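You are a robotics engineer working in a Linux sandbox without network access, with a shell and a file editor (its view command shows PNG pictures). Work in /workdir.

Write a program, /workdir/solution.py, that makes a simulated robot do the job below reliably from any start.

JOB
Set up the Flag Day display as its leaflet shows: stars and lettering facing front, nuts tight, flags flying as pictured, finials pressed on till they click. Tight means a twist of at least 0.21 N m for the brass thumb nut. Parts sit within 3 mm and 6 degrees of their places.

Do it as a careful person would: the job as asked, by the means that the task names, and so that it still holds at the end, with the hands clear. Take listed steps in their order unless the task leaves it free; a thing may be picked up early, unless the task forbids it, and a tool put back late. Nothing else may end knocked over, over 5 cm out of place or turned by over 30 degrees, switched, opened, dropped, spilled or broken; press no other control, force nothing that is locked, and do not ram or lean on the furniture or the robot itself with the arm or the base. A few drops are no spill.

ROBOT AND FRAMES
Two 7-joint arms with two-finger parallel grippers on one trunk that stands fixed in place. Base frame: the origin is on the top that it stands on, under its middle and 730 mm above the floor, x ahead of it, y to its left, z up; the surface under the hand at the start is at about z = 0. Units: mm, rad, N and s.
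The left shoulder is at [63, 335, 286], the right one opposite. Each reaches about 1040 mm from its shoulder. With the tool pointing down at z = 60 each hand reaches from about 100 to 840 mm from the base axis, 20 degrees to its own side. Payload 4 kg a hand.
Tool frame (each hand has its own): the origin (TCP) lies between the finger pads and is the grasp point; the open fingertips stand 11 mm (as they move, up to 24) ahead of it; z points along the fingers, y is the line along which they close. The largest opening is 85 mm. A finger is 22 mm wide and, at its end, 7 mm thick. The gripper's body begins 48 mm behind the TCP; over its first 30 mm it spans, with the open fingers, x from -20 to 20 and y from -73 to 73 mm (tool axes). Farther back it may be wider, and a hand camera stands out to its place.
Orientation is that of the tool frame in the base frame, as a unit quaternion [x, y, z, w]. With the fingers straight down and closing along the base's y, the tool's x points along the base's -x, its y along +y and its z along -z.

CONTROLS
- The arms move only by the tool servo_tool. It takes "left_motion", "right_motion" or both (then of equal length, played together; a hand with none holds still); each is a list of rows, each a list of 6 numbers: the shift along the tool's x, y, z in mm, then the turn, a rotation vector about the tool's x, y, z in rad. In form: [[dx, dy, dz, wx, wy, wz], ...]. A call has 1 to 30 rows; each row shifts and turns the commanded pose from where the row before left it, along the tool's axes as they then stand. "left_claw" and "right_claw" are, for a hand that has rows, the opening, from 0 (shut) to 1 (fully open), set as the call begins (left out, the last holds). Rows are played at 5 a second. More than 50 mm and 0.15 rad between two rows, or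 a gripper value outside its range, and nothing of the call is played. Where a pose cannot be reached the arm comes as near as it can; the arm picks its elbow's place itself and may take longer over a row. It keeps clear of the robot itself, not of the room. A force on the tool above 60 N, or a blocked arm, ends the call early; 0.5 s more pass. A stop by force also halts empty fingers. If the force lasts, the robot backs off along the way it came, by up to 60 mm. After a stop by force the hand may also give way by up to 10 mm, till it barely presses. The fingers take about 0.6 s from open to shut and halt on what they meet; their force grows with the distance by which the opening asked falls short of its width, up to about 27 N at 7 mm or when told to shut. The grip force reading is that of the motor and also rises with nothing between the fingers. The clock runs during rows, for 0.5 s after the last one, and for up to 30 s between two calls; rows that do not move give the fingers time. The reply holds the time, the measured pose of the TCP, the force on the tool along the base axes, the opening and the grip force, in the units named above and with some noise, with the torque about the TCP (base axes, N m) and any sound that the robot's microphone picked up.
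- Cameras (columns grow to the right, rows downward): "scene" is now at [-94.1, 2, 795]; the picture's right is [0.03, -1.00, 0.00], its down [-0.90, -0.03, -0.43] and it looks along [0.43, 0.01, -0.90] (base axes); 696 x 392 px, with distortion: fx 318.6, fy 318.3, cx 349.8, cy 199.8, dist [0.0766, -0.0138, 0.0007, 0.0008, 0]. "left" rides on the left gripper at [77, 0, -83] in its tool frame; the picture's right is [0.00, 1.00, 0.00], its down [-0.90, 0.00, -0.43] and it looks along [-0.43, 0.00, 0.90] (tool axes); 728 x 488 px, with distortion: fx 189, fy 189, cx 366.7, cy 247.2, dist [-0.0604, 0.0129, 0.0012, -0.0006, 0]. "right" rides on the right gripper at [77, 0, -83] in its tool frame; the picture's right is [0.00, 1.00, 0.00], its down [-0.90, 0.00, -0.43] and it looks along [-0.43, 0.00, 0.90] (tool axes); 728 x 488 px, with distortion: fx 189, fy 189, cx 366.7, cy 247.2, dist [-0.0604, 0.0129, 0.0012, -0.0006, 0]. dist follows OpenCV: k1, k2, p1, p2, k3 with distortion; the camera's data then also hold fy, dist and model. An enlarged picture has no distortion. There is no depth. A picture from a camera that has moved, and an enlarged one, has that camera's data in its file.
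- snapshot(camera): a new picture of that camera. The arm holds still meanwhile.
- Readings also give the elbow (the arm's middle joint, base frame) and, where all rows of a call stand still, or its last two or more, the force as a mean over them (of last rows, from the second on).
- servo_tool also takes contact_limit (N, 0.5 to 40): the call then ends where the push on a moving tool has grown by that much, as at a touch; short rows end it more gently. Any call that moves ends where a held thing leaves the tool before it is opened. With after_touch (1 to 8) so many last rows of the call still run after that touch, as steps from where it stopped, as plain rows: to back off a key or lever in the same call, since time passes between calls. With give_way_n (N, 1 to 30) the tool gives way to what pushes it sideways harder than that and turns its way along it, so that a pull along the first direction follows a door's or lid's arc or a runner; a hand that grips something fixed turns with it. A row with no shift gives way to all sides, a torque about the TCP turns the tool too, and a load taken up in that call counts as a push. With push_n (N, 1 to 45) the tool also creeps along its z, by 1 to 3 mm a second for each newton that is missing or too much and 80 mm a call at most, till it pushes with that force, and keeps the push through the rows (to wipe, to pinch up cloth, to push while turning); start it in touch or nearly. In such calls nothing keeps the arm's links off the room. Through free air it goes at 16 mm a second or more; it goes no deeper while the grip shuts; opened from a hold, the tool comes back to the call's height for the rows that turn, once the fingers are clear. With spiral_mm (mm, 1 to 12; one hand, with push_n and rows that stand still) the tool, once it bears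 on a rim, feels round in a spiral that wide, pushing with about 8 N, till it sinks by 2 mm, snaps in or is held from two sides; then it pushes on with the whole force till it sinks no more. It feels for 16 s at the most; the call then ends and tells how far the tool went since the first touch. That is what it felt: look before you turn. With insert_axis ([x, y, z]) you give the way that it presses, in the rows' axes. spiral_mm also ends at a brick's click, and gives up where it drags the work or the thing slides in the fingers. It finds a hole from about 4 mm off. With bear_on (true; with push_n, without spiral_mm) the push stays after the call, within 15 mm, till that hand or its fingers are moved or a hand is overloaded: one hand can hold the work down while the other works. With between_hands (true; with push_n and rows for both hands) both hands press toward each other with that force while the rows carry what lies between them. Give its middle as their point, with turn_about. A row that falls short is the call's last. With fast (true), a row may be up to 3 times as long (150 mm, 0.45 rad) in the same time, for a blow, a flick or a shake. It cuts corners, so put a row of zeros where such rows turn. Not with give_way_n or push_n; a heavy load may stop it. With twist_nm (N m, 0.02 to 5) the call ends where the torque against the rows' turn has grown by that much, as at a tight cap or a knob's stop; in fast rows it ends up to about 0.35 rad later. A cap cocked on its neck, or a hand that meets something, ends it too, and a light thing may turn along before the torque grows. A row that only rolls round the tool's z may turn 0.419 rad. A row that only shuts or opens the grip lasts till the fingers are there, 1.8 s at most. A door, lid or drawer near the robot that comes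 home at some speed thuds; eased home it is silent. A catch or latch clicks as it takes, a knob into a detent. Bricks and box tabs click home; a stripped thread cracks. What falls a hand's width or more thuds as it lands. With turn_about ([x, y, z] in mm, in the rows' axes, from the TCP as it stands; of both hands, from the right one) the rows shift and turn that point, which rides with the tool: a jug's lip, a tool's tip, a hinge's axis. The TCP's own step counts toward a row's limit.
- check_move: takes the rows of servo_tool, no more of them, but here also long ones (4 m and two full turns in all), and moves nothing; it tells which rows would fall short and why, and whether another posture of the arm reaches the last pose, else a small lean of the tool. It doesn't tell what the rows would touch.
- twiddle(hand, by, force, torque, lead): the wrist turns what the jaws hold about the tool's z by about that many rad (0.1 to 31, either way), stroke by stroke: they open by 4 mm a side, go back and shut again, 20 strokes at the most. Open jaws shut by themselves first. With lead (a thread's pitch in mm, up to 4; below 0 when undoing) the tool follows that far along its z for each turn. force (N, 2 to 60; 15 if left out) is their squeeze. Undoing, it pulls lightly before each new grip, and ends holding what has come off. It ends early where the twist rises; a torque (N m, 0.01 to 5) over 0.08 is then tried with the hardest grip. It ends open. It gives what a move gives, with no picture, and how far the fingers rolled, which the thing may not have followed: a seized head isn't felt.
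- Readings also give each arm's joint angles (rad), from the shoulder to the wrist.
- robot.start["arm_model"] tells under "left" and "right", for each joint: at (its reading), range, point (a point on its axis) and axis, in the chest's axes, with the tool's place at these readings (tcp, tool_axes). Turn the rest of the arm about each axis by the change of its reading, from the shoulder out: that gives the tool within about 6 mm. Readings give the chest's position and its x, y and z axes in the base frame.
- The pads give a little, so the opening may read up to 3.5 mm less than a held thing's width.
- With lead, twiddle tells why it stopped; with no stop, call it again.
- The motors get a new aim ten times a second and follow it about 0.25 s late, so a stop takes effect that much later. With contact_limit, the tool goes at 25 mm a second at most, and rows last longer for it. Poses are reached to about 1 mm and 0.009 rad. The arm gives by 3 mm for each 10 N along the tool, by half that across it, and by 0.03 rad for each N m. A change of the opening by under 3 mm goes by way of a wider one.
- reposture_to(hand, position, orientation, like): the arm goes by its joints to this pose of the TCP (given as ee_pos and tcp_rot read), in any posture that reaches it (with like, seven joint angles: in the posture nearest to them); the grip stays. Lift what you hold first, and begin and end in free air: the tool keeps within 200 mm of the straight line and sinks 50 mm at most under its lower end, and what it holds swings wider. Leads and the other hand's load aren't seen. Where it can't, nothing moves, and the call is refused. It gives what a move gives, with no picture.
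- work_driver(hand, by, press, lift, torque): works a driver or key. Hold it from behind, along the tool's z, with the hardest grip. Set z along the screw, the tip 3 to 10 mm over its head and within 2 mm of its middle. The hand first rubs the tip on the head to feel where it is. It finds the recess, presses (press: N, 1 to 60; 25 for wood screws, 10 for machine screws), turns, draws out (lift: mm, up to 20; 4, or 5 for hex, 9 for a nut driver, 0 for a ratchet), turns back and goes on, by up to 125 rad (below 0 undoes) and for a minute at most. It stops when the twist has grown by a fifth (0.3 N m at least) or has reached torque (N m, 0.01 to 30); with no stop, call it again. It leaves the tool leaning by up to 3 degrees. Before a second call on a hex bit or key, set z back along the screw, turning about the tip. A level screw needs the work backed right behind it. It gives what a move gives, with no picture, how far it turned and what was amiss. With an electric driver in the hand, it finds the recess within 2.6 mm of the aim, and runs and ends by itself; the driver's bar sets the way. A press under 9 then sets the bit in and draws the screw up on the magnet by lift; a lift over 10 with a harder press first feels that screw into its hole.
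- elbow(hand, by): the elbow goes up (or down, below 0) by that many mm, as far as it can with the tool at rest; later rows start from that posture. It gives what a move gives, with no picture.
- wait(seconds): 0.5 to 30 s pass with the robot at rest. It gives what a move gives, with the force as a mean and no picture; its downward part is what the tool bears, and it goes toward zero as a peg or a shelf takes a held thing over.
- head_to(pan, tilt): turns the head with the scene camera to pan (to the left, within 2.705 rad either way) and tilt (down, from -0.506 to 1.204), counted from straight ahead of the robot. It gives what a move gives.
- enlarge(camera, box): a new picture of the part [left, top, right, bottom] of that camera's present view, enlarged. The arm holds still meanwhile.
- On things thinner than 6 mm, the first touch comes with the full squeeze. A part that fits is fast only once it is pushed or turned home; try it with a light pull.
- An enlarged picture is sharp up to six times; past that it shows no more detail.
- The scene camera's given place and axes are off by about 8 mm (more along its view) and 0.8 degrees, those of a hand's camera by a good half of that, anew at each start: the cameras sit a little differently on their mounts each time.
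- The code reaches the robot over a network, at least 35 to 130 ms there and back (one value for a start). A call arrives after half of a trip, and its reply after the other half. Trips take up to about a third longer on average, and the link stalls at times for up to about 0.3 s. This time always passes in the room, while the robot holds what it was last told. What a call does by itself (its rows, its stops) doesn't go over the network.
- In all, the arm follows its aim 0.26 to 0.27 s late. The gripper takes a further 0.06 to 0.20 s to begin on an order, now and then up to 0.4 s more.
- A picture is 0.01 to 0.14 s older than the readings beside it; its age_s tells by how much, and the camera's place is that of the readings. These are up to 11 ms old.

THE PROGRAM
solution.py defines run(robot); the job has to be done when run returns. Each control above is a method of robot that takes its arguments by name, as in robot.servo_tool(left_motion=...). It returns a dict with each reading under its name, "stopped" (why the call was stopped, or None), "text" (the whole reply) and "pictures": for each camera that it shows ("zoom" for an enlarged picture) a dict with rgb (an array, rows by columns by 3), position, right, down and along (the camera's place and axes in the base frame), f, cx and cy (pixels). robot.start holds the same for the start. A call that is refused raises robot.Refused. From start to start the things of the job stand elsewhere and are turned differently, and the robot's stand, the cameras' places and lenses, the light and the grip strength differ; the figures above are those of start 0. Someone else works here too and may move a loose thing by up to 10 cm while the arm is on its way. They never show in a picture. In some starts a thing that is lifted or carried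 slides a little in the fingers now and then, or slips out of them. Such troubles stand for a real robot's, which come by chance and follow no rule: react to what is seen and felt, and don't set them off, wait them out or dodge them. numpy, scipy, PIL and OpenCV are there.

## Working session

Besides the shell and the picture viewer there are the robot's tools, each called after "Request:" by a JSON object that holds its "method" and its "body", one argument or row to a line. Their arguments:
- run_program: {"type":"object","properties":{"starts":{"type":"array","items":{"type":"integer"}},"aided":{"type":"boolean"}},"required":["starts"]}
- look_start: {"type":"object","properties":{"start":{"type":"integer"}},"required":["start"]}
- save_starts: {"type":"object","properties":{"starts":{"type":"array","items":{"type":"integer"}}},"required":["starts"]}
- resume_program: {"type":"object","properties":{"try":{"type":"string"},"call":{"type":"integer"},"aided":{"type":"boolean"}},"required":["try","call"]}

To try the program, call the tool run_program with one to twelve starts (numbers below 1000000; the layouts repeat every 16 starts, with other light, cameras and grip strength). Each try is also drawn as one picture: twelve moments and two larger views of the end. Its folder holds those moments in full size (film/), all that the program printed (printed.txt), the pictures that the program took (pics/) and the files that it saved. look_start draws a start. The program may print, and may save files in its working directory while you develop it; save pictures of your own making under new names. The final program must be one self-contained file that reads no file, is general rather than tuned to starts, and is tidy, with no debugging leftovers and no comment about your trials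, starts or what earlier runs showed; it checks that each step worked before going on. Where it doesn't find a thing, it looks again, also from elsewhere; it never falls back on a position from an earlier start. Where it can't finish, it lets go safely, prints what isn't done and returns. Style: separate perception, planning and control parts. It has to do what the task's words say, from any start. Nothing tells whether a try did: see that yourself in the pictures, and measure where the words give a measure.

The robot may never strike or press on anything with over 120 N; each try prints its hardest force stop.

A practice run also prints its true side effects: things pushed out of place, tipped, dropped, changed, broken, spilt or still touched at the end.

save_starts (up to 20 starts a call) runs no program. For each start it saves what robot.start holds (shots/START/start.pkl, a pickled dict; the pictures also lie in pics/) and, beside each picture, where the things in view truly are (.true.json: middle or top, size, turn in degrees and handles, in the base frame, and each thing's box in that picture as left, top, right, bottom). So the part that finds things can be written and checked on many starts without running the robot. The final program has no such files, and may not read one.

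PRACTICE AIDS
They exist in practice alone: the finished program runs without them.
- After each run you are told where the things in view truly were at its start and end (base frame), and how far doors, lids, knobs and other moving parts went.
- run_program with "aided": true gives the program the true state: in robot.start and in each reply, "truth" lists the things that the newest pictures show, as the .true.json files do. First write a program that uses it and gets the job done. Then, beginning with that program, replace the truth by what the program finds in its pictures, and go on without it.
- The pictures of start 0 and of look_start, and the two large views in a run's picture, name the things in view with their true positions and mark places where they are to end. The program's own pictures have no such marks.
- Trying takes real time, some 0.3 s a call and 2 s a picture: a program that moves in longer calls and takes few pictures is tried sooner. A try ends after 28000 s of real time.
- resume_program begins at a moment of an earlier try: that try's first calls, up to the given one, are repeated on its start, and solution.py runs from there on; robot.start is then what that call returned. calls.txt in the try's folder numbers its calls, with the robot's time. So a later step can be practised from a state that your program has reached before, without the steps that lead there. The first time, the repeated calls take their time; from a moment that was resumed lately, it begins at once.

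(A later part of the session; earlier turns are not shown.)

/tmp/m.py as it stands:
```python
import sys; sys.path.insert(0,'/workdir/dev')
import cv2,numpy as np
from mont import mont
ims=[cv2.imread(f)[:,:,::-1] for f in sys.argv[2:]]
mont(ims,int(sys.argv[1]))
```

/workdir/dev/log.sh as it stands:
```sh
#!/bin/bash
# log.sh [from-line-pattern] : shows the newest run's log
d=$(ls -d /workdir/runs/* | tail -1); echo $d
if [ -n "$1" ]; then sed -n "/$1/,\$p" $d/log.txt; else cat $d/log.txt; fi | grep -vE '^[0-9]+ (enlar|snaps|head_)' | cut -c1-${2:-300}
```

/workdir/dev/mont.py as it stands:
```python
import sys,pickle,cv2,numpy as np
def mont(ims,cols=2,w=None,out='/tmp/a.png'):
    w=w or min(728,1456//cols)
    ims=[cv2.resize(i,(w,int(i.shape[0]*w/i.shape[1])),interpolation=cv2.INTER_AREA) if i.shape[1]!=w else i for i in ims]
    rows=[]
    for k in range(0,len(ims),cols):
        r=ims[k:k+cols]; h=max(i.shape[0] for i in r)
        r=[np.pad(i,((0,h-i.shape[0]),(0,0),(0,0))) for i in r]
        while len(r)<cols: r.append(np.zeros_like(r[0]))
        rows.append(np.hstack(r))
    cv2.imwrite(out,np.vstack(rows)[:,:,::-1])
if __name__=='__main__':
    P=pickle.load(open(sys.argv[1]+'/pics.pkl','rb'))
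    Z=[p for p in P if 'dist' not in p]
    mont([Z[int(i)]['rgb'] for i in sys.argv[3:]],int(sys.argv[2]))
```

```bash
cd /workdir && dev/log.sh "" 260 | grep -vE "^[0-9]+ servo \{claw: 0.0\} 1r0"
```

```text
/workdir/runs/023_start0
* in hand fit[sup 0.91 n 129 v [-1.59 -0.13  2.06] mr [ 7.  20.7 67.4] sd [0.15 0.04 0.19]] @o001
73 servo  4r[-0.34 -0.74 17.72] r t146 p[380.4 23.6 82.9] F[0.2 -0.4 -0.6] w27.7 g27 
74 servo {lim: 3.0} 10r[0.08 -0.01 6.8] r t149 p[380.3 24.0 76.7] F[-0.5 1.7 -0.1] w27.6 g27 
* enter <-0.09 0.65 6.92 | 0.13 0.18 -0.04>
* roll -2.60 2.70
75 servo  21r[1.53 0.07 0.1] r t154 p[380.9 24.5 75.9] F[-2.3 1.0 -5.6] w27.6 g27 
76 servo {claw: 0.42} 16r[0.53 0.27 -0.47] r t160 p[380.9 25.1 77.2] F[0.3 0.6 0.7] w35.8 g0 
77 servo {'twist_nm': 0.16 claw: 0.0} 16r[0.0 0.0 0.84] r t165 p[380.8 24.5 76.4] F[1.2 1.3 2.0] w25.7 g27 
* stroke 7.90 [1.48, 0.94, 1.13, 1.74, -0.96, 1.11, -1.9] [100.7, 11.3, 525.3]
78 servo {claw: 0.42} 16r0 r t170 p[380.0 23.7 76.0] F[-0.4 0.6 0.3] w36.5 g0 
79 servo {'twist_nm': 0.16 claw: 0.0} 16r[0.0 0.0 0.84] r t176 p[380.1 23.5 74.3] F[1.7 -2.7 0.1] w26.1 g27 
* stroke 13.20 [1.47, 0.93, 1.11, 1.75, -0.94, 1.09, -1.91] [102.8, 9.5, 533.0]
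80 servo {claw: 0.42} 16r0 r t181 p[380.6 24.1 74.2] F[0.5 0.0 0.9] w36.1 g0 
81 servo {'twist_nm': 0.16 claw: 0.0} 16r[0.0 0.0 0.84] r t187 p[380.7 24.0 72.8] F[-0.6 -0.4 -0.9] w26.0 g27 
* stroke 18.51 [1.45, 0.91, 1.06, 1.75, -0.91, 1.06, -1.93] [109.6, 3.7, 539.0]
82 servo {claw: 0.42} 16r0 r t193 p[381.5 24.3 73.1] F[0.5 -0.4 0.4] w36.4 g0 
83 servo {'twist_nm': 0.16 claw: 0.0} 16r[0.0 0.0 0.84] r t198 p[380.5 24.2 71.5] F[0.1 -0.2 0.0] w26.1 g27 
* stroke 23.81 [1.48, 0.94, 1.12, 1.75, -0.96, 1.1, -1.9] [102.1, 12.8, 527.1]
84 servo {claw: 0.42} 16r0 r t204 p[380.8 23.9 71.9] F[0.2 0.1 0.2] w35.9 g0 
85 servo {'twist_nm': 0.16 claw: 0.0} 16r[0.0 0.0 0.84] r t209 p[380.4 24.1 69.7] F[-0.2 -2.9 0.0] w25.4 g27 
* stroke 29.12 [1.49, 0.98, 1.17, 1.75, -1.0, 1.14, -1.88] [98.7, 17.4, 513.9]
86 servo {claw: 0.42} 16r0 r t215 p[381.5 23.5 70.5] F[-0.2 0.6 0.6] w36.2 g0 
87 servo {'twist_nm': 0.16 claw: 0.0} 16r[0.0 0.0 0.84] r t220 p[380.6 24.5 68.9] F[-1.0 -1.5 -0.1] w25.5 g27 
* stroke 34.43 [1.53, 1.06, 1.29, 1.75, -1.1, 1.24, -1.81] [85.5, 38.3, 489.6]
88 servo {claw: 0.42} 16r0 r t226 p[380.5 24.1 68.5] F[-0.5 0.6 -1.3] w36.0 g0 
89 servo {'twist_nm': 0.16 claw: 0.0} 16r[0.0 0.0 0.84] r t230 p[380.6 24.7 68.1] F[-1.6 0.8 0.3] w25.9 g26  row 10 (right hand): the torque grew by the amount asked; the commanded pose is now the measured one
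* stroke 36.89 [0.8, 0.69, -0.04, 1.72, 0.03, 0.73, 0.11] [250.2, -141.4, 612.6]
90 servo {claw: 0.42} 9r[0.45 -0.55 -1.65] r t234 p[380.5 23.7 70.4] F[0.1 0.3 0.6] w35.9 g0 
91 servo {claw: 0.0} 3r0 r t235 p[380.2 24.1 70.4] F[-0.6 1.9 1.0] w26.8 g27 
* twists [0.2, 0.29, 0.39, 0.34, 0.2, 0.1, -0.03, -0.13, 0.31, 0.27, 0.14, 0.02, -0.08, 0.42, 0.27, 0.17]
108 servo {claw: 0.39} 2r0 r t251 p[380.5 24.0 70.0] F[0.1 -0.3 0.2] w32.9 g0 
109 servo  6r[0.0 0.0 -55.0] r t253 p[380.4 23.1 125.9] F[-0.4 -0.6 -0.1] w32.9 g0 
# checkpoint 109
* plan plaque right 1.02 <-50.17 0.00 55.08 | 180.00 30.00 180.00>
110 servo {claw: 0.21} 2r0 r t255 p[380.3 23.1 125.5] F[0.1 -0.1 0.5] w17.6 g0 
111 repos  r t259 p[475.0 12.4 114.7] F[0.4 0.8 0.3] w17.6 g0 dq0.02 
* pick plaque <480.34 -37.46 5.00 | 0.00 0.00 -83.83> fit[sup 0.85 n 128 v [1.05 4.55 0.  ] mr [ 0.   0.  78.4] sd [0.03 0.1  0.  ]] @o002
113 servo {lim: 6.0} 13r[31.25 -2.22 45.46] r t262 p[472.6 16.2 59.0] F[-0.6 -0.4 0.3] w17.6 g0 
114 servo {claw: 0.0} 3r0 r t264 p[472.5 16.5 60.1] F[-0.2 -0.8 0.4] w6.1 g26 
* gripped <0.01 0.41 -0.03 | 0.14 -0.04 0.20>
115 servo  5r[-18.0 0.0 -31.18] r t265 p[472.9 16.7 95.9] F[-0.6 0.3 -0.4] w6.1 g26 
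116 servo  2r[-14.77 0.81 -25.9] r t267 p[474.2 14.8 125.2] F[-0.3 0.4 0.2] w6.1 g25 
117 repos  r t269 p[319.3 -11.1 232.7] F[-0.6 -0.4 -0.9] w6.1 g26 dq0.04 
118 servo  6r[70.0 0.01 121.24] r t271 p[317.9 -11.0 91.0] F[0.9 0.2 -0.1] w6.1 g26 
* in hand fit[sup 0.79 n 84 v [-5.56  0.52  0.63] mr [13.7 12.2 -2.3] sd [0.54 0.17 1.66]] @o003
* base fit[sup 0.99 n 147 v [-0.18  0.6   0.  ] mr [0.  0.  0.4] sd [0.03 0.06 0.  ]] @o004
# checkpoint 120
121 servo  4r[14.47 -0.24 14.03] r t272 p[319.3 -5.5 72.5] F[0.1 0.7 -0.1] w6.1 g26 
122 servo {lim: 3.0} 13r[4.59 -0.12 7.74] r t275 p[320.1 -5.2 69.9] F[0.0 1.3 -0.2] w6.1 g26  row 9 (right) TOUCH
* enter <-0.72 -0.67 11.63 | -0.19 -0.10 -0.20>
123 servo  2r[-1.18 0.42 -1.13] r t276 p[320.7 -6.5 70.9] F[-0.7 -0.6 -0.1] w6.1 g26 
124 servo {lim: 3.0} 10r[3.64 -0.09 6.13] r t279 p[320.6 -6.2 65.0] F[-0.2 1.4 2.7] w6.1 g25 
* enter <0.45 0.12 7.05 | -0.17 -0.44 -0.12>
125 servo {lim: 6.0} 3r[1.9 -0.44 2.35] r t280 p[320.6 -5.6 61.9] F[0.6 1.7 2.0] w6.1 g26 
126 servo {lim: 4.0} 23r[8.68 -0.22 14.62] r t281 p[320.3 -6.7 61.2] F[0.2 0.4 0.1] w6.1 g26  row 5 (right) TOUCH
* home <0.84 -0.13 3.08 | -0.17 -0.26 -0.19>
127 servo {lim: 4.0} 23r[8.6 -0.22 14.48] r t283 p[320.3 -6.6 61.1] F[-0.4 0.4 1.4] w6.1 g26  row 5 (right) TOUCH
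* home <0.75 -0.15 2.98 | -0.17 -0.26 -0.19>
128 servo {lim: 4.0} 22r[8.52 -0.22 14.35] r t284 p[320.3 -6.5 61.1] F[0.1 0.1 1.6] w6.1 g26  row 3 (right) TOUCH
* home <0.65 -0.18 2.98 | -0.17 -0.26 -0.19>
129 servo {lim: 4.0} 22r[8.52 -0.22 14.35] r t286 p[320.6 -5.4 61.0] F[-0.1 -0.3 0.2] w6.1 g26  row 5 (right) TOUCH
* home <-0.49 -0.12 2.88 | -0.17 -0.26 -0.19>
Traceback (most recent call last):
  File "solution.py", line 1736, in run
    experiment(job, step, **extra)
    ~~~~~~~~~~^^^^^^^^^^^^^^^^^^^^
  File "solution.py", line 1744, in experiment
    job.measure_grip(step); job.insert(step, goal); job.stages[2].remove(job.stages[2][1]); job.do_all()
                                                                                            ~~~~~~~~~~^^
  File "solution.py", line 1653, in do_all
    self.do_stage(steps)
    ~~~~~~~~~~~~~^^^^^^^
  File "solution.py", line 1638, in do_stage
    self.mount(plan.step)
    ~~~~~~~~~~^^^^^^^^^^^
  File "solution.py", line 1614, in mount
    self.insert(step, goal)
    ~~~~~~~~~~~^^^^^^^^^^^^
  File "solution.py", line 1622, in insert
    self.slide_home(goal, 2.5 if step.shape in (PLINTH, ARCH) else 14)
    ~~~~~~~~~~~~~~~^^^^^^^^^^^^^^^^^^^^^^^^^^^^^^^^^^^^^^^^^^^^^^^^^^^
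  File "solution.py", line 1570, in slide_home
    raise Setback("the part sticks")
<run_path>.Setback: the part sticks
END real 172 s
```

```bash
cd /workdir && ls runs/023_start0/film; python3 /tmp/m.py 2 runs/023_start0/o00{2,3,4}.jpg $(ls runs/023_start0/film/* | tail -1)
```

```text
00_144s.png
01_154s.png
02_165s.png
03_176s.png
04_187s.png
05_198s.png
06_220s.png
07_234s.png
08_247s.png
09_262s.png
10_276s.png
11_286s.png
```

View /tmp/a.png

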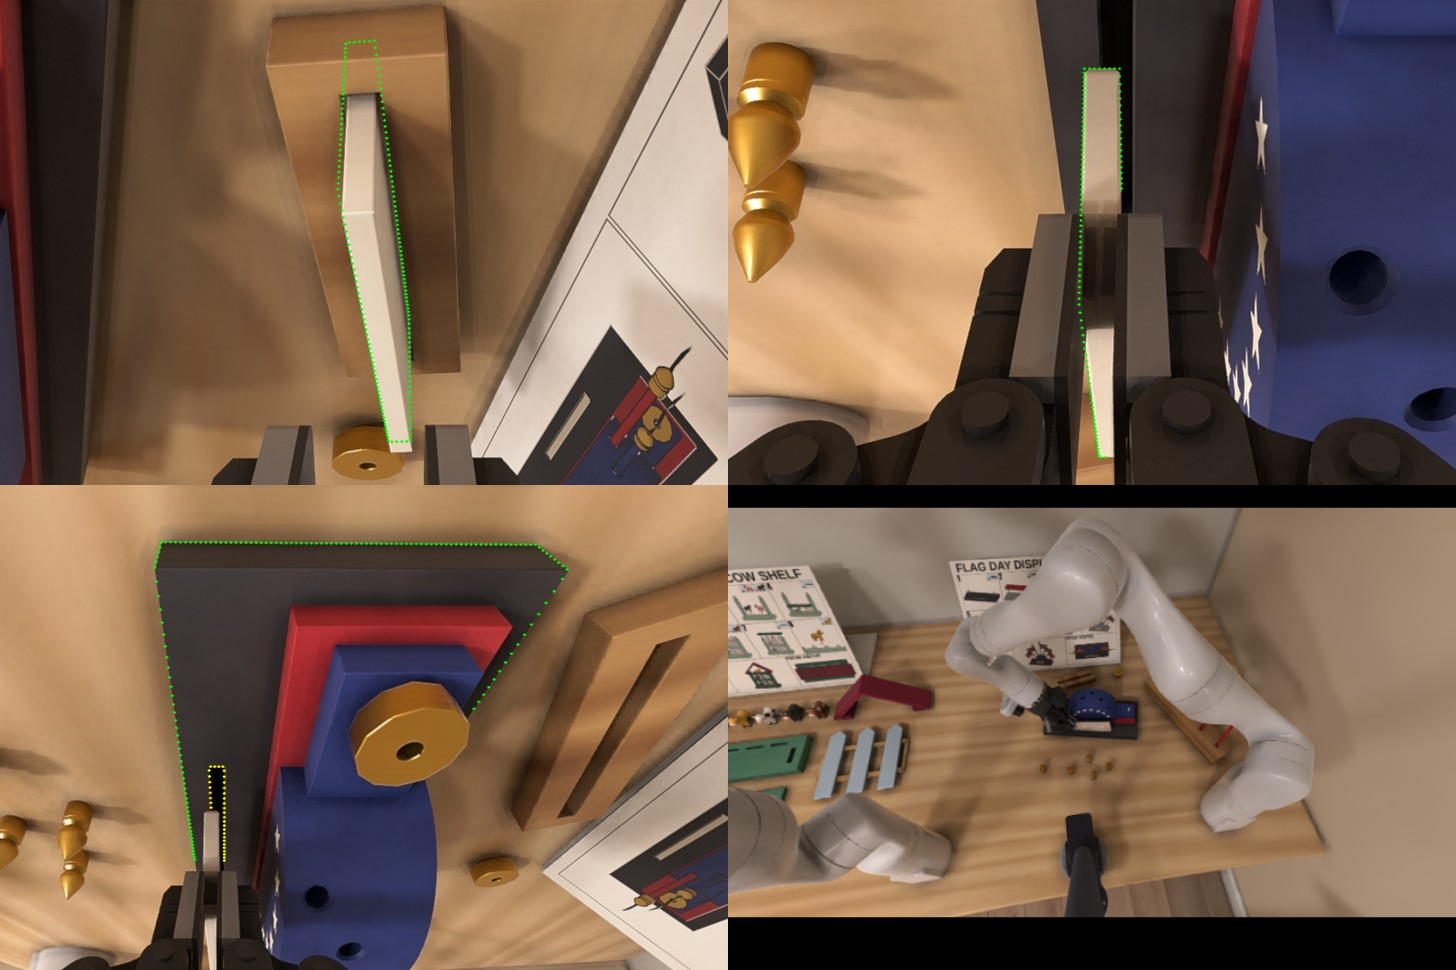

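```bash
cd /workdir; ls; wc -l src/*.py dev/*.py; cat src/a_models.py
```

```text
__pycache__
dev
pics
runs
shots
solution.py
src
start0
   309 src/a_models.py
   437 src/b_perception.py
   407 src/c_planning.py
   189 src/d_control.py
   319 src/e_job.py
     7 dev/ed.py
    58 dev/fit0.py
    21 dev/kin0.py
    53 dev/lib0.py
    15 dev/mont.py
    22 dev/off.py
    22 dev/shapefit.py
     9 dev/t1.py
    31 dev/t10.py
    15 dev/t11.py
    17 dev/t12.py
    22 dev/t13.py
     8 dev/t14.py
     5 dev/t15.py
     8 dev/t16.py
    12 dev/t17.py
     9 dev/t18.py
     9 dev/t19.py
    27 dev/t2.py
     8 dev/t20.py
    10 dev/t21.py
    13 dev/t22.py
    15 dev/t3.py
    25 dev/t4.py
    39 dev/t5.py
    26 dev/t6.py
    24 dev/t7.py
    30 dev/t8.py
    17 dev/t9.py
    80 dev/tail.py
     2 dev/x1.py
  2320 total
"""Sets up the Flag Day display in the order of its leaflet.

Parts of this file: geometry, models of the kit, perception, planning, control, the job.
Lengths are in mm and angles in rad; a pose is a 4 x 4 matrix, in the base frame unless said otherwise.
"""
from dataclasses import dataclass, field
from itertools import product

import cv2
import numpy as np
from scipy.optimize import linear_sum_assignment
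from scipy.spatial.transform import Rotation

# ======================================================================================
# Geometry
# ======================================================================================

X, Y, Z = np.eye(3)
DEG = np.pi / 180


def frame(position=(0, 0, 0), rotation=np.eye(3)):
    pose = np.eye(4)
    pose[:3, :3], pose[:3, 3] = rotation, position
    return pose


def shift(x=0.0, y=0.0, z=0.0):
    return frame((x, y, z))


def turn(vector):
    return frame(rotation=cv2.Rodrigues(np.asarray(vector, float))[0])


def nudge(twist):
    """The pose for three shifts and a rotation vector."""
    return shift(*twist[:3]) @ turn(twist[3:6])


def inverse(pose):
    return frame(-pose[:3, :3].T @ pose[:3, 3], pose[:3, :3].T)


def carry(pose, points):
    return np.asarray(points, float) @ pose[:3, :3].T + pose[:3, 3]


def carry_each(poses, points):
    """The points as each of the poses carries them: an array of poses by points by 3."""
    return points @ poses[:, :3, :3].transpose(0, 2, 1) + poses[:, None, :3, 3]


def rotation_vector(pose):
    return Rotation.from_matrix(pose[:3, :3]).as_rotvec()


def angle_between(a, b):
    return np.linalg.norm(rotation_vector(inverse(a) @ b))


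def distance(a, b):
    return np.linalg.norm(a[:3, 3] - b[:3, 3])


def blend(a, b, share):
    """The pose at that share of the straight way from a to b."""
    rotation = (a @ turn(share * rotation_vector(inverse(a) @ b)))[:3, :3]
    return frame(a[:3, 3] + share * (b[:3, 3] - a[:3, 3]), rotation)


def from_axes(position, axes):
    left, _, right = np.linalg.svd(np.transpose(axes))
    return frame(position, left @ right)


def on_table(x, y, yaw=0.0):
    return shift(x, y) @ turn(yaw * Z)


def heading(pose):
    return np.arctan2(pose[1, 0], pose[0, 0])


def unit(vector):
    return vector / (np.linalg.norm(vector, axis=-1, keepdims=True) + 1e-12)


@dataclass(eq=False)
class Box:
    pose: np.ndarray
    half: np.ndarray

    @staticmethod
    def spanning(xs, ys, zs):
        ends = np.array([xs, ys, zs], float)
        return Box(frame(ends.mean(axis=1)), np.abs(ends[:, 1] - ends[:, 0]) / 2)

    @staticmethod
    def along(start, end, radius):
        """The box around a link."""
        axis = unit(end - start)
        side = unit(np.cross(axis, (0.01, 1.0, 0.0)))
        pose = from_axes((start + end) / 2, (side, np.cross(axis, side), axis))
        return Box(pose, radius + Z * np.linalg.norm(end - start) / 2)

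    def moved(self, pose):
        return type(self)(pose @ self.pose, self.half)

    def corners(self):
        return carry(self.pose, np.array(list(product((-1, 1), repeat=3))) * self.half)

    def gaps(self, points):
        """How far the points lie outside the box; below zero inside it."""
        return signed_length(np.abs(carry(inverse(self.pose), points)) - self.half)

    def hides(self, eye, points):
        """Which of the points lie behind the box, seen from the eye."""
        back = inverse(self.pose)
        start = carry(back, eye)
        ray = carry(back, points) - start + 1e-9
        a, b = (-self.half - start) / ray, (self.half - start) / ray
        enter, leave = np.minimum(a, b).max(axis=1), np.maximum(a, b).min(axis=1)
        return (0 < enter) & (enter < leave) & (enter < 0.995)


class Drum(Box):
    """The cylinder about y that fits into the box."""

    def gaps(self, points):
        local = carry(inverse(self.pose), points)
        beyond = np.stack([np.hypot(local[..., 0], local[..., 2]), np.abs(local[..., 1])], axis=-1) - self.half[:2]
        return signed_length(beyond)


def signed_length(beyond):
    return np.linalg.norm(np.maximum(beyond, 0), axis=-1) + np.minimum(beyond.max(axis=-1), 0)


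def ring(radius, z=0.0, count=36):
    angle = np.linspace(0, 2 * np.pi, count, endpoint=False)
    return np.c_[radius * np.cos(angle), radius * np.sin(angle), np.full(count, z)]


def lathe(*profile, count=36):
    """The points of a convex body of revolution, from (z, radius) pairs."""
    return np.vstack([ring(radius, z, count) for z, radius in profile])


def block(xs, ys, zs):
    return Box.spanning(xs, ys, zs).corners()


def balls(radius, xs, ys, zs):
    return np.array([(*centre, radius) for centre in product(xs, ys, zs)], float)


# ======================================================================================
# Models of the kit, the room and the hand
# A part's origin is the middle of its underside; x runs to the display's right, y to its back.
# ======================================================================================

FOOT_TOP, PLINTH_HEIGHT, EAR_HEIGHT, DOME_RADIUS = 17.7, 12.0, 14.0, 64.0
STUD_X, STUD_Y, STUD_TOP, STUD_HOLE = 98.0, 12.0, 54.0, 3.65
SLOT_Y, SLOT_HALF, SLOT_DEPTH = -40.0, (50.6, 3.3), 12.0
PLAQUE_HEIGHT, HOLDER_FLOOR, HOLDER_TOP = 42.0, 5.0, 21.0
NUT_HEIGHT, THREAD_LENGTH, THREAD_PITCH, TIGHT = 14.0, 7.3, 1.0, 0.21
FINIAL_HEIGHT, FINIAL_SOCKET = 34.0, 10.0
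STAFF_RADIUS, SOCKET_RADIUS, SOCKET_DEPTH, RACK_FLOOR, RACK_TOP = 4.0, 4.2, 30.0, 10.0, 36.0
STAFF_LENGTH = {"white": 180.0, "blue": 165.0, "red": 150.0}
BANNER_LENGTH, BANNER_HEIGHT, BANNER_DROP = 74.0, 48.0, 16.0
RACK_PITCH, RACK_ORDER = 56.0, ("white", "blue", "blue", "red", "red")
LEAFLET_HALF, LEAFLET_SLANT, LEAFLET_LEAN = 210.0, 297.0, 25 * DEG

# The arch's sockets in the leaflet's order: staff colour, lean to the right, y. Banners fly to the side they lean to.
SOCKETS = [("white", 0.0, 15.0), ("blue", 22 * DEG, 0.0), ("blue", -22 * DEG, 0.0),
           ("red", 44 * DEG, -15.0), ("red", -44 * DEG, -15.0)]


def socket_mouth(lean, y):
    """A socket's mouth in the arch's frame, with z out of the socket and x the way its banner flies."""
    return shift(y=y) @ turn(lean * Y) @ shift(z=DOME_RADIUS) @ turn((np.pi if lean < 0 else 0.0) * Z)


def rack_slot(number):
    """Where a flag stands in the rack, whose origin is under the first flag and whose x is the way the banners fly."""
    return shift(0, -number * RACK_PITCH, RACK_FLOOR)


@dataclass(eq=False)
class Shape:
    """What a kind of thing looks like and how much room it takes, in its own frame."""
    name: str
    colour: str
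    pieces: list                                    # convex point sets that make up its outline
    boxes: list                                     # its bulk as an obstacle
    balls: np.ndarray = None                        # its bulk when carried
    holes: list = field(default_factory=list)       # rims of dark holes, anticlockwise seen from outside
    rests: list = field(default_factory=lambda: [np.eye(4)])   # the ways it can lie on the table
    period: float = 2 * np.pi                       # the turn about z after which its outline repeats


def foot_shape():
    dx, dy = SLOT_HALF
    slot = np.array([(x, SLOT_Y + y, FOOT_TOP) for x, y in ((-dx, -dy), (dx, -dy), (dx, dy), (-dx, dy))])
    studs = [Box.spanning((x - 3, x + 3), (STUD_Y - 3, STUD_Y + 3), (FOOT_TOP, STUD_TOP)) for x in (-STUD_X, STUD_X)]
    body = Box.spanning((-125, 125), (-55, 55), (0, FOOT_TOP))
    return Shape("foot", "iron", [body.corners()], [body] + studs, holes=[slot], period=np.pi)


def stud_holes(z):
    return [ring(STUD_HOLE, z) + (x, 0, 0) for x in (-STUD_X, STUD_X)]


def plinth_shape():
    body = Box.spanning((-116, 116), (-29, 29), (0, PLINTH_HEIGHT))
    return Shape("plinth", "red", [body.corners()], [body], balls(7, np.linspace(-110, 110, 15), (-23, 0, 23), [7]),
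                 stud_holes(PLINTH_HEIGHT), period=np.pi)


def arch_shape():
    angle = np.linspace(0, np.pi, 41)
    dome = np.array([(DOME_RADIUS * np.cos(a), y, DOME_RADIUS * np.sin(a)) for a in angle for y in (-27, 27)])
    ears = Box.spanning((-112, 112), (-18, 18), (0, EAR_HEIGHT))
    drum = Drum(np.eye(4), np.array([DOME_RADIUS, 27, DOME_RADIUS]))
    sockets = [carry(socket_mouth(lean, y), ring(SOCKET_RADIUS, -1.8)) for _, lean, y in SOCKETS]
    bulk = np.vstack([balls(8, np.linspace(-105, 105, 15), (-11, 11), [8]), balls(14, (-48, -16, 16, 48), (-14, 14), [15]),
                      balls(24, (-20, 20), [0], [38])])
    return Shape("arch", "blue", [dome, ears.corners()], [ears, drum], bulk, stud_holes(EAR_HEIGHT) + sockets,
                 period=np.pi)


def nut_shape():
    wheel = carry(turn(15 * DEG * Z), lathe((3.3, 14), (NUT_HEIGHT - 0.3, 14), (NUT_HEIGHT, 13.7), count=12))
    return Shape("nut", "gold", [wheel], [Box.spanning((-12, 12), (-12, 12), (0, NUT_HEIGHT))],
                 balls(7, (-6, 6), (-6, 6), [7]), period=30 * DEG)


def plaque_shape(hidden=0.0):
    body = Box.spanning((-50, 50), (-3, 3), (hidden, PLAQUE_HEIGHT))
    return Shape("plaque", "white", [body.corners()], [body], balls(4, np.linspace(-46, 46, 9), [0], (4, 21, 38)),
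                 rests=[shift(z=HOLDER_FLOOR)], period=np.pi)


def flag_shape(colour):
    top, r = STAFF_LENGTH[colour], STAFF_RADIUS
    staff = lathe((0, r - 1), (1, r), (top - 1, r), (top, r - 1))
    low, high = top - BANNER_DROP - BANNER_HEIGHT, top - BANNER_DROP
    boxes = [Box.spanning((-r, r), (-r, r), (0, top)), Box.spanning((r, r + BANNER_LENGTH), (-1, 1), (low, high))]
    bulk = np.vstack([balls(r, [0], [0], np.linspace(r, top - r, 16)),
                      balls(4, np.linspace(12, BANNER_LENGTH, 6), [0], np.linspace(low + 4, high - 4, 4))])
    return Shape(colour + " flag", colour, [staff], boxes, bulk, rests=[shift(z=RACK_FLOOR)])


def finial_shape():
    pieces = [lathe((0, 7.5), (13.5, 7.5), (15, 5.5)),
              lathe((16, 5.5), (18, 7.3), (20, 8.0), (23, 7.4), (27, 5.4), (31, 3.1), (FINIAL_HEIGHT, 1.0))]
    return Shape("finial", "gold", pieces, [Box.spanning((-7, 7), (-7, 7), (0, FINIAL_HEIGHT))],
                 balls(7, [0], [0], (7, 17, 27)), period=0.0)


def leaflet_shape():
    sheet = Box.spanning((-LEAFLET_HALF, LEAFLET_HALF), (0, 3), (0, LEAFLET_SLANT)).moved(turn(-LEAFLET_LEAN * X))
    prop = Box.spanning((-LEAFLET_HALF, LEAFLET_HALF), (70, 190), (0, 150))
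    return Shape("leaflet", "white", [sheet.corners()], [sheet, prop])


FOOT, PLINTH, ARCH, NUT, FINIAL, LEAFLET = (make() for make in (foot_shape, plinth_shape, arch_shape, nut_shape,
                                                                finial_shape, leaflet_shape))
PLAQUE, PLAQUE_IN_HOLDER = plaque_shape(), plaque_shape(HOLDER_TOP - HOLDER_FLOOR)
FLAGS = {colour: flag_shape(colour) for colour in STAFF_LENGTH}

RACK = Box.spanning((-24, 24), (-4 * RACK_PITCH - 33, 33), (0, RACK_TOP))
HOLDER = Box.spanning((-62, 62), (-18, 18), (0, HOLDER_TOP))

TOOL_DOWN = turn(np.pi * Y)
FULL_OPENING, WRIST_BACK = 85.0, 309.0
TRUNK = [Box.spanning((-50, 50), (-50, 50), (0, 45)), Box.spanning((-110, 92), (-27, 27), (60, 112)),
         Box.spanning((-18, 18), (-18, 18), (0, 720)).moved(shift(-8, 0, 110) @ turn(-16 * DEG * Y)),
         Box.spanning((-220, -50), (-70, 70), (740, 900))]


def fingertip(opening):
    """How far the fingertips stand ahead of the TCP."""
    return np.interp(opening, (0, 15, 29, 45, 59, 72, 85), (24.3, 24.4, 23.7, 21.8, 19.0, 15.5, 11.0))


def hand_balls(opening):
    """The bulk of the gripper with its cameras, in the tool frame."""
    tip, y = fingertip(opening), opening / 2

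    def pair(radius, xs, side, zs):
        return balls(radius, xs, (-side, side), zs)

    return np.vstack([pair(3.5, (-7.5, 0, 7.5), y + 3.5, [tip - 3.5]), pair(6, (-5, 5), y + 6, (tip - 11, tip - 21, tip - 31)),
                      pair(9, (-4, 4), y + 19, [tip - 48]), pair(9, (-9, 9), y + 4, [tip - 50]),
                      pair(13, [0], 31 + 0.65 * y, [tip - 65]), pair(14, [0], 45 + y / 3, [-68]), pair(21, [0], 14, [-69]),
                      pair(17, [-42], 10, (-93, -114)), pair(25, [81], 8, [-101]), pair(27, [55], 26, [-160]),
                      balls(41, [0], [0], (-108, -140))])


def hand_boxes(opening):
    """What the hand hides from its own camera, in the tool frame."""
    tip, y = fingertip(opening), opening / 2
    boxes = [Box.spanning((-21, 21), (-45, 45), (-85, -48))]
    for side in (-1, 1):
        boxes.append(Box.spanning((-12, 12), (side * (y + 0.3), side * (y + 13)), (tip - 40, tip + 0.7)))
        boxes.append(Box.spanning((-19, 19), (side * (y + 0.3), side * (y + 40)), (-80, tip - 33)))
    return boxes
```

```bash
cd /workdir; cat src/e_job.py
```

```text
# ======================================================================================
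# The job
# ======================================================================================

ATTEMPTS = 4


def around(pose, shape, margin):
    """The corners of the room that the shape takes in that pose, and a margin."""
    points = carry(pose, np.vstack([box.corners() for box in shape.boxes]))
    return np.vstack([points + margin * way for way in np.vstack([np.eye(3), -np.eye(3)])])


def square(centre, half, top=0.0):
    return block((centre[0] - half, centre[0] + half), (centre[1] - half, centre[1] + half), (0, top))


class Job:
    def __init__(self, robot):
        self.link = Link(robot)
        self.head, self.hands = Head(self.link), {side: Hand(self.link, side) for side in ("left", "right")}
        self.hand = None        # the hand that is at work; the other one is parked
        self.room = Room(min(-430.0, self.hands["right"].rightmost() - 12))
        self.foot, self.stages = leaflet_steps()

    # ---- Getting about ----

    def obstacles(self, hand, without=None):
        other = next(other for other in self.hands.values() if other is not hand)
        return self.room.boxes(without) + other.arm.boxes(other.posture)

    def park(self, hand):
        if np.abs(hand.posture - hand.arm.parked)[:6].max() > 0.1:
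            posture = np.append(hand.arm.parked[:6], 0.0)
            hand.travel(hand.arm.forward(posture[None])[0][0], posture, self.obstacles(hand))

    def take_over(self, side):
        """Brings that hand into play."""
        if self.hand is not self.hands[side]:
            if self.hand:
                self.park(self.hand)
            self.hand = self.hands[side]
        if not self.hand.calibrated:
            self.calibrate()

    def go_to_view(self, target, span, azimuth=None):
        tool, posture, cost = best_viewpoint(self.hand.arm, target, span, self.obstacles(self.hand), azimuth)
        if not np.isfinite(cost):
            raise Setback("no place to look from")
        self.hand.travel(tool, posture, self.obstacles(self.hand))

    # ---- Looking ----

    def screens(self):
        return TRUNK + [box for leaflet in self.room.leaflets for box in leaflet.boxes()[:1]]

    def find_foot(self):
        """Finds the foot and the leaflets with the head's camera."""
        for pan in (-0.15, 0.3, -0.6):
            view = self.head.look(pan)
            leaflets = [Thing(LEAFLET, pose) for pose in find_leaflets(view)]
            view.screens = TRUNK + [box for hand in self.hands.values() for box in hand.arm.boxes(hand.posture)]
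            view.screens += [leaflet.boxes()[0] for leaflet in leaflets]
            fits = [fit for _, fit in find_on_table(view, [FOOT], lambda point: 100 < point[0] < 650)]
            if fits and leaflets:
                self.foot.thing = self.room.foot = Thing(FOOT, max(fits, key=lambda fit: fit.count).pose)
                self.room.leaflets = leaflets
                return
        raise Setback("the foot is not in sight")

    def calibrate(self):
        """Measures where the hand's camera really sits, and where the foot is, from views around the foot."""
        hand, foot, views = self.hand, self.room.foot, []
        hand.set_fingers(FULL_OPENING)
        for offset, azimuth in ((0, -90), (-75, 180), (75, 180), (0, 90)):
            self.go_to_view(foot.pose[:3, 3] + offset * Y, 260, azimuth * DEG)
            if hand.camera.wood is None:
                hand.look()
            mounted = [box for thing in self.room.mounted for box in thing.boxes()]
            views.append(hand.look(around(foot.pose, FOOT, 30), self.screens() + mounted))
        guesses = [fit.pose for view in views[1:3] for _, fit in find_on_table(view, [FOOT])] if not self.room.mounted else []
        guess = min(guesses, key=lambda pose: distance(pose, foot.pose), default=foot.pose)
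        fit, mount = fit_mount(views, hand.mount, guess)
        for view in views:
            view.pose = view.tool @ mount
        pose = face_by_holes(FOOT, views, fit.pose) if not self.room.mounted else fit.pose
        if not fit.holds(0.6) or pose is None:
            raise Setback("the foot is not clear in the pictures")
        fit, hand.mount = fit_mount(views, mount, pose)
        hand.calibrated = True
        self.room.move_foot(fit.pose)

    def note(self, shape, fit, views):
        """Enters a loose part that was seen, or sharpens what is known of it."""
        pose = fit.pose
        if shape is ARCH:
            pose = face_by_holes(ARCH, views, pose)
        if shape is PLAQUE:
            pose = face_by_lettering(views, pose)
        known = [thing for thing in self.room.loose if thing.shape is shape and distance(thing.pose, fit.pose) < 15]
        if pose is not None and all(thing.certainty < fit.count for thing in known):
            self.room.loose = [thing for thing in self.room.loose if thing not in known] + [Thing(shape, pose, fit.count)]

    def on_free_table(self, point):
        in_front = all(carry(inverse(leaflet.pose), point)[1] < 0 or abs(carry(inverse(leaflet.pose), point)[0]) > LEAFLET_HALF
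                       for leaflet in self.room.leaflets)
        return in_front and 30 < point[0] < 720 and self.room.foot.boxes()[0].gaps(point) > 5

    def scan(self, centre):
        """Looks at the table around that spot and notes the loose parts on it."""
        self.go_to_view(centre, 330)
        view = self.hand.look(square(centre, 170), self.screens())
        for shapes in ([PLINTH], [ARCH], [NUT, FINIAL], [PLAQUE_IN_HOLDER]):
            for shape, fit in find_on_table(view, shapes, self.on_free_table):
                self.note(PLAQUE if shape is PLAQUE_IN_HOLDER else shape, fit, [view])
        return view

    def survey(self):
        foot = self.room.foot.pose[:3, 3]
        for dx, dy in ((110, 0), (-130, 0), (-40, 250)):
            self.scan(foot + (dx, dy, 0))
        self.scan_rack()

    def scan_rack(self):
        centre = self.room.foot.pose[:3, 3] - 270 * Y
        views = []
        for dx in (90, -90):
            self.go_to_view(centre + (dx, 110, 100), 300, -90 * DEG)
            views.append(self.hand.look(square(centre, 190, 190), self.screens()))
        rack, votes = find_rack(views, np.arange(60, 620, 2.0), np.arange(centre[1] - 220, centre[1] + 150, 2.0), RACK_ORDER)
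        trace("rack", rack, votes)
        self.room.loose = [thing for thing in self.room.loose if thing.shape not in FLAGS.values()]
        self.room.loose += [Thing(FLAGS[colour], rack @ rack_slot(k)) for k, colour in enumerate(RACK_ORDER) if votes[k] > 0.3]
        self.room.stands.append(RACK.moved(rack))
        self.room.right_limit = min(self.room.right_limit, RACK.moved(rack).corners()[:, 1].min() - 105)

    # ---- One step ----

    def fetch(self, plan):
        """Picks the part up."""
        hand, step, thing = self.hand, plan.step, plan.thing
        hand.set_fingers(step.width + step.play)
        hand.travel(plan.pick.hover, plan.pick.posture, self.obstacles(hand))
        view = hand.look(around(thing.pose, step.shape, 12), self.screens())
        if step.shape in FLAGS.values():
            fit = fit_racked(step.shape, [view], plan.pick.part, 6)
        else:
            fit = fit_on_table(PLAQUE_IN_HOLDER if step.shape is PLAQUE else step.shape, [view], plan.pick.part, 8)
        trace("pick", step.name, plan.pick.part, fit, show=(view, step.shape, fit.pose))
        if not fit.holds(0.7) or distance(fit.pose, thing.pose) > 8:
            self.room.loose.remove(thing)
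            self.scan(thing.pose[:3, 3])
            return False
        goal = fit.pose @ plan.grip
        hand.feel_towards(goal, 6.0)
        hand.squeeze()
        if not hand.holds(step.width):
            raise Setback(f"the fingers missed the part for the {step.name}")
        self.room.loose.remove(thing)
        hand.load, hand.in_hand = step.shape, inverse(plan.grip)
        trace("gripped", inverse(plan.grip) @ inverse(inverse(hand.tool) @ fit.pose))
        hand.glide(frame((12 if fit.pose[2, 3] < 2 else 36) * fit.pose[:3, 2]) @ hand.aim, 10.0)
        return True

    def measure_grip(self, step):
        hand = self.hand
        if not hand.holds(step.width):
            raise Setback(f"the {step.name} slipped out of the fingers")
        view = hand.look(around(hand.tool @ hand.in_hand, step.shape, 8))
        pads = view.tool @ shift(z=fingertip(step.width) - 8)
        fit = fit_pose(step.shape, [view], view.tool @ hand.in_hand, pads, (3, 0.7, 3, 0.01, 0.06, 0.2 if step.shape is NUT else 0.005), 6)
        trace("in hand", fit, show=(view, step.shape, fit.pose))
        if not fit.holds(0.4):
            raise Setback(f"the {step.name} is not seen in the fingers")
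        hand.in_hand = inverse(view.tool) @ fit.pose

    def measure_base(self, step):
        hand, base = self.hand, step.base.thing
        screens = [box.moved(hand.tool @ hand.in_hand) for box in step.shape.boxes]
        if base.shape is FOOT:
            screens += [box for thing in self.room.mounted for box in thing.boxes()]
        if base.shape in FLAGS.values():
            view = hand.look(square(step.goal()[:3, 3], 25) + step.goal()[2, 3] * Z, screens)
            fit = fit_pose(base.shape, [view], base.pose, base.pose @ shift(z=SOCKET_DEPTH / 2), (0.3, 0.3, 0, 0.015, 0.015, 0), 4)
        else:
            view = hand.look(around(base.pose, base.shape, 10), screens)
            fit = fit_pose(base.shape, [view], base.pose, base.pose, (1, 1, 0, 0, 0, 0.01), 4)
        trace("base", fit, show=(view, base.shape, fit.pose))
        if not fit.holds(0.4):
            raise Setback(f"the {step.base.name} is not where it was")
        if base.shape is FOOT:
            self.room.move_foot(fit.pose)
        base.pose = fit.pose

    def offset(self, goal):
        """Where the held part is, in the frame of its seat."""
        return inverse(goal) @ self.hand.tool @ self.hand.in_hand

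    def enter(self, goal, mouth, depth):
        """Feels the held part into the mouth, which lies that high over its seat, and that much deeper."""
        hand, correction = self.hand, np.eye(4)

        def tool_at(height):
            return goal @ shift(z=height) @ correction @ inverse(hand.in_hand)

        hand.glide(tool_at(mouth + 3), 8.0)
        for attempt in range(8):
            hand.feel_towards(tool_at(mouth - depth - 2.5), 3.0, 0.8)
            offset = self.offset(goal)
            trace("enter", offset)
            if offset[2, 3] < mouth - depth:
                return
            correction = shift(*(-0.6 * offset[:2, 3])) @ (np.eye(4) if attempt % 2 else correction)
            hand.glide(tool_at(offset[2, 3] + 1.5))
        raise Setback("the part does not go in")

    def slide_home(self, goal, beyond=2.5):
        hand = self.hand
        for attempt in range(4):
            if self.offset(goal)[2, 3] > 6:
                hand.feel_towards(goal @ shift(z=3) @ inverse(hand.in_hand), 6.0, 2.5)
            hand.feel_towards(goal @ shift(z=-beyond) @ inverse(hand.in_hand), 4.0, 0.8)
            trace("home", self.offset(goal))
            if self.offset(goal)[2, 3] < 1.5:
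                return
        raise Setback("the part sticks")

    def screw_down(self, step, goal):
        """Turns the nut, which is held on the start of its thread, stroke by stroke till it is tight."""
        hand, lead = self.hand, THREAD_PITCH / (2 * np.pi)
        back, forth = free_roll(hand.arm, hand.posture, hand_balls(step.width + 9) + (0, 0, -3, 0), self.obstacles(hand))
        trace("roll", back, forth)
        first = [goal @ shift(z=THREAD_LENGTH - 0.5 - lead * roll) @ turn(-roll * Z) @ inverse(hand.in_hand)
                 for roll in np.arange(0, min(forth, 3.0) + 0.01, 0.13)]
        hand.play(rows_through([hand.aim] + first))
        turned = roll = 0.13 * (len(first) - 1)
        hand.load, seated = None, False
        for stroke in range(int(75 / (forth - back)) + 3):
            height = 0.0 if seated else max(THREAD_LENGTH - lead * turned, 0.0)
            start = goal @ shift(z=height) @ turn(-back * Z) @ grip_at((0, 0, 2.3), 0, 0, step.width).tool
            rows = rolling_rows(back - roll)
            there = hand.aim @ turn((back - roll) * Z)
            hand.play([STILL] * 2 + rows + rows_between(there, start, 5.0), step.width + 8)
            if seated:
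                hand.squeeze()
                twists = []
                for _ in range(int(min(2.4, forth - back) / 0.15)):
                    hand.play(rolling_rows(0.15), 0.0)
                    twists.append(-hand.reading("torque") @ hand.tool[:3, 2])
                trace("twists", np.array(twists))
                if max(twists) > TIGHT:
                    return
                roll, seated = back + 0.15 * len(twists), False
            else:
                reply = hand.play([STILL] * 3 + rolling_rows(forth - back, min(height, lead * (forth - back))), 0.0, twist_nm=0.16)
                roll = back + (-heading(inverse(goal @ turn(-back * Z)) @ hand.tool @ TOOL_DOWN) + 0.3) % (2 * np.pi) - 0.3
                turned, seated = turned + roll - back, bool(reply["stopped"])
                trace("stroke", turned, hand.posture, hand.reading("elbow"))
        raise Setback("the nut does not get tight")

    def mount(self, step):
        hand = self.hand
        reach = seat_reaches(hand.arm, step, [inverse(hand.in_hand)], self.obstacles(hand))[0]
        like = inverse(step.goal()) @ reach.part
        hand.travel(reach.hover, reach.posture, self.obstacles(hand))
        self.measure_grip(step)
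        self.measure_base(step)
        goal = step.goal() @ like
        checkpoint(self, step=step, goal=goal)
        self.insert(step, goal)

    def insert(self, step, goal):
        hand = self.hand
        self.enter(goal, step.entry, 1.3 if step.shape is NUT else 3.5)
        if step.shape is NUT:
            self.screw_down(step, goal)
        else:
            self.slide_home(goal, 2.5 if step.shape in (PLINTH, ARCH) else 14)
        hand.set_fingers(step.width + 5)
        hand.load = None
        hand.glide(frame(55 * goal[:3, 2]) @ hand.aim, 12.0)
        step.thing = Thing(step.shape, step.goal())
        self.room.mounted.append(step.thing)

    def do_stage(self, steps):
        while todo := [step for step in steps if step.thing is None]:
            checkpoint(self)
            things = [thing for thing in self.room.loose if thing.shape is todo[0].shape]
            tolls = {side: 0.0 if hand is self.hand else 0.25 if hand.calibrated else 0.5 for side, hand in self.hands.items()}
            plan = plan_stage([hand.arm for hand in self.hands.values()], tolls, todo, things, self.room)
            trace("plan", plan.step.name, plan.arm.side, plan.cost, plan.grip)
            self.take_over(plan.arm.side)
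            if self.fetch(plan):
                self.mount(plan.step)

    def prepare(self):
        for hand in self.hands.values():
            self.park(hand)
        self.find_foot()
        self.take_over("right")
        self.survey()
        for thing in self.room.things():
            trace(thing.shape.name, thing.pose, thing.certainty)

    def do_all(self):
        if self.room.foot is None:
            self.prepare()
        for steps in self.stages:
            self.do_stage(steps)
        self.park(self.hand)


def run(robot):
    try:
        Job(robot).do_all()
    except Setback as setback:
        print(f"Not done: {setback}")
```

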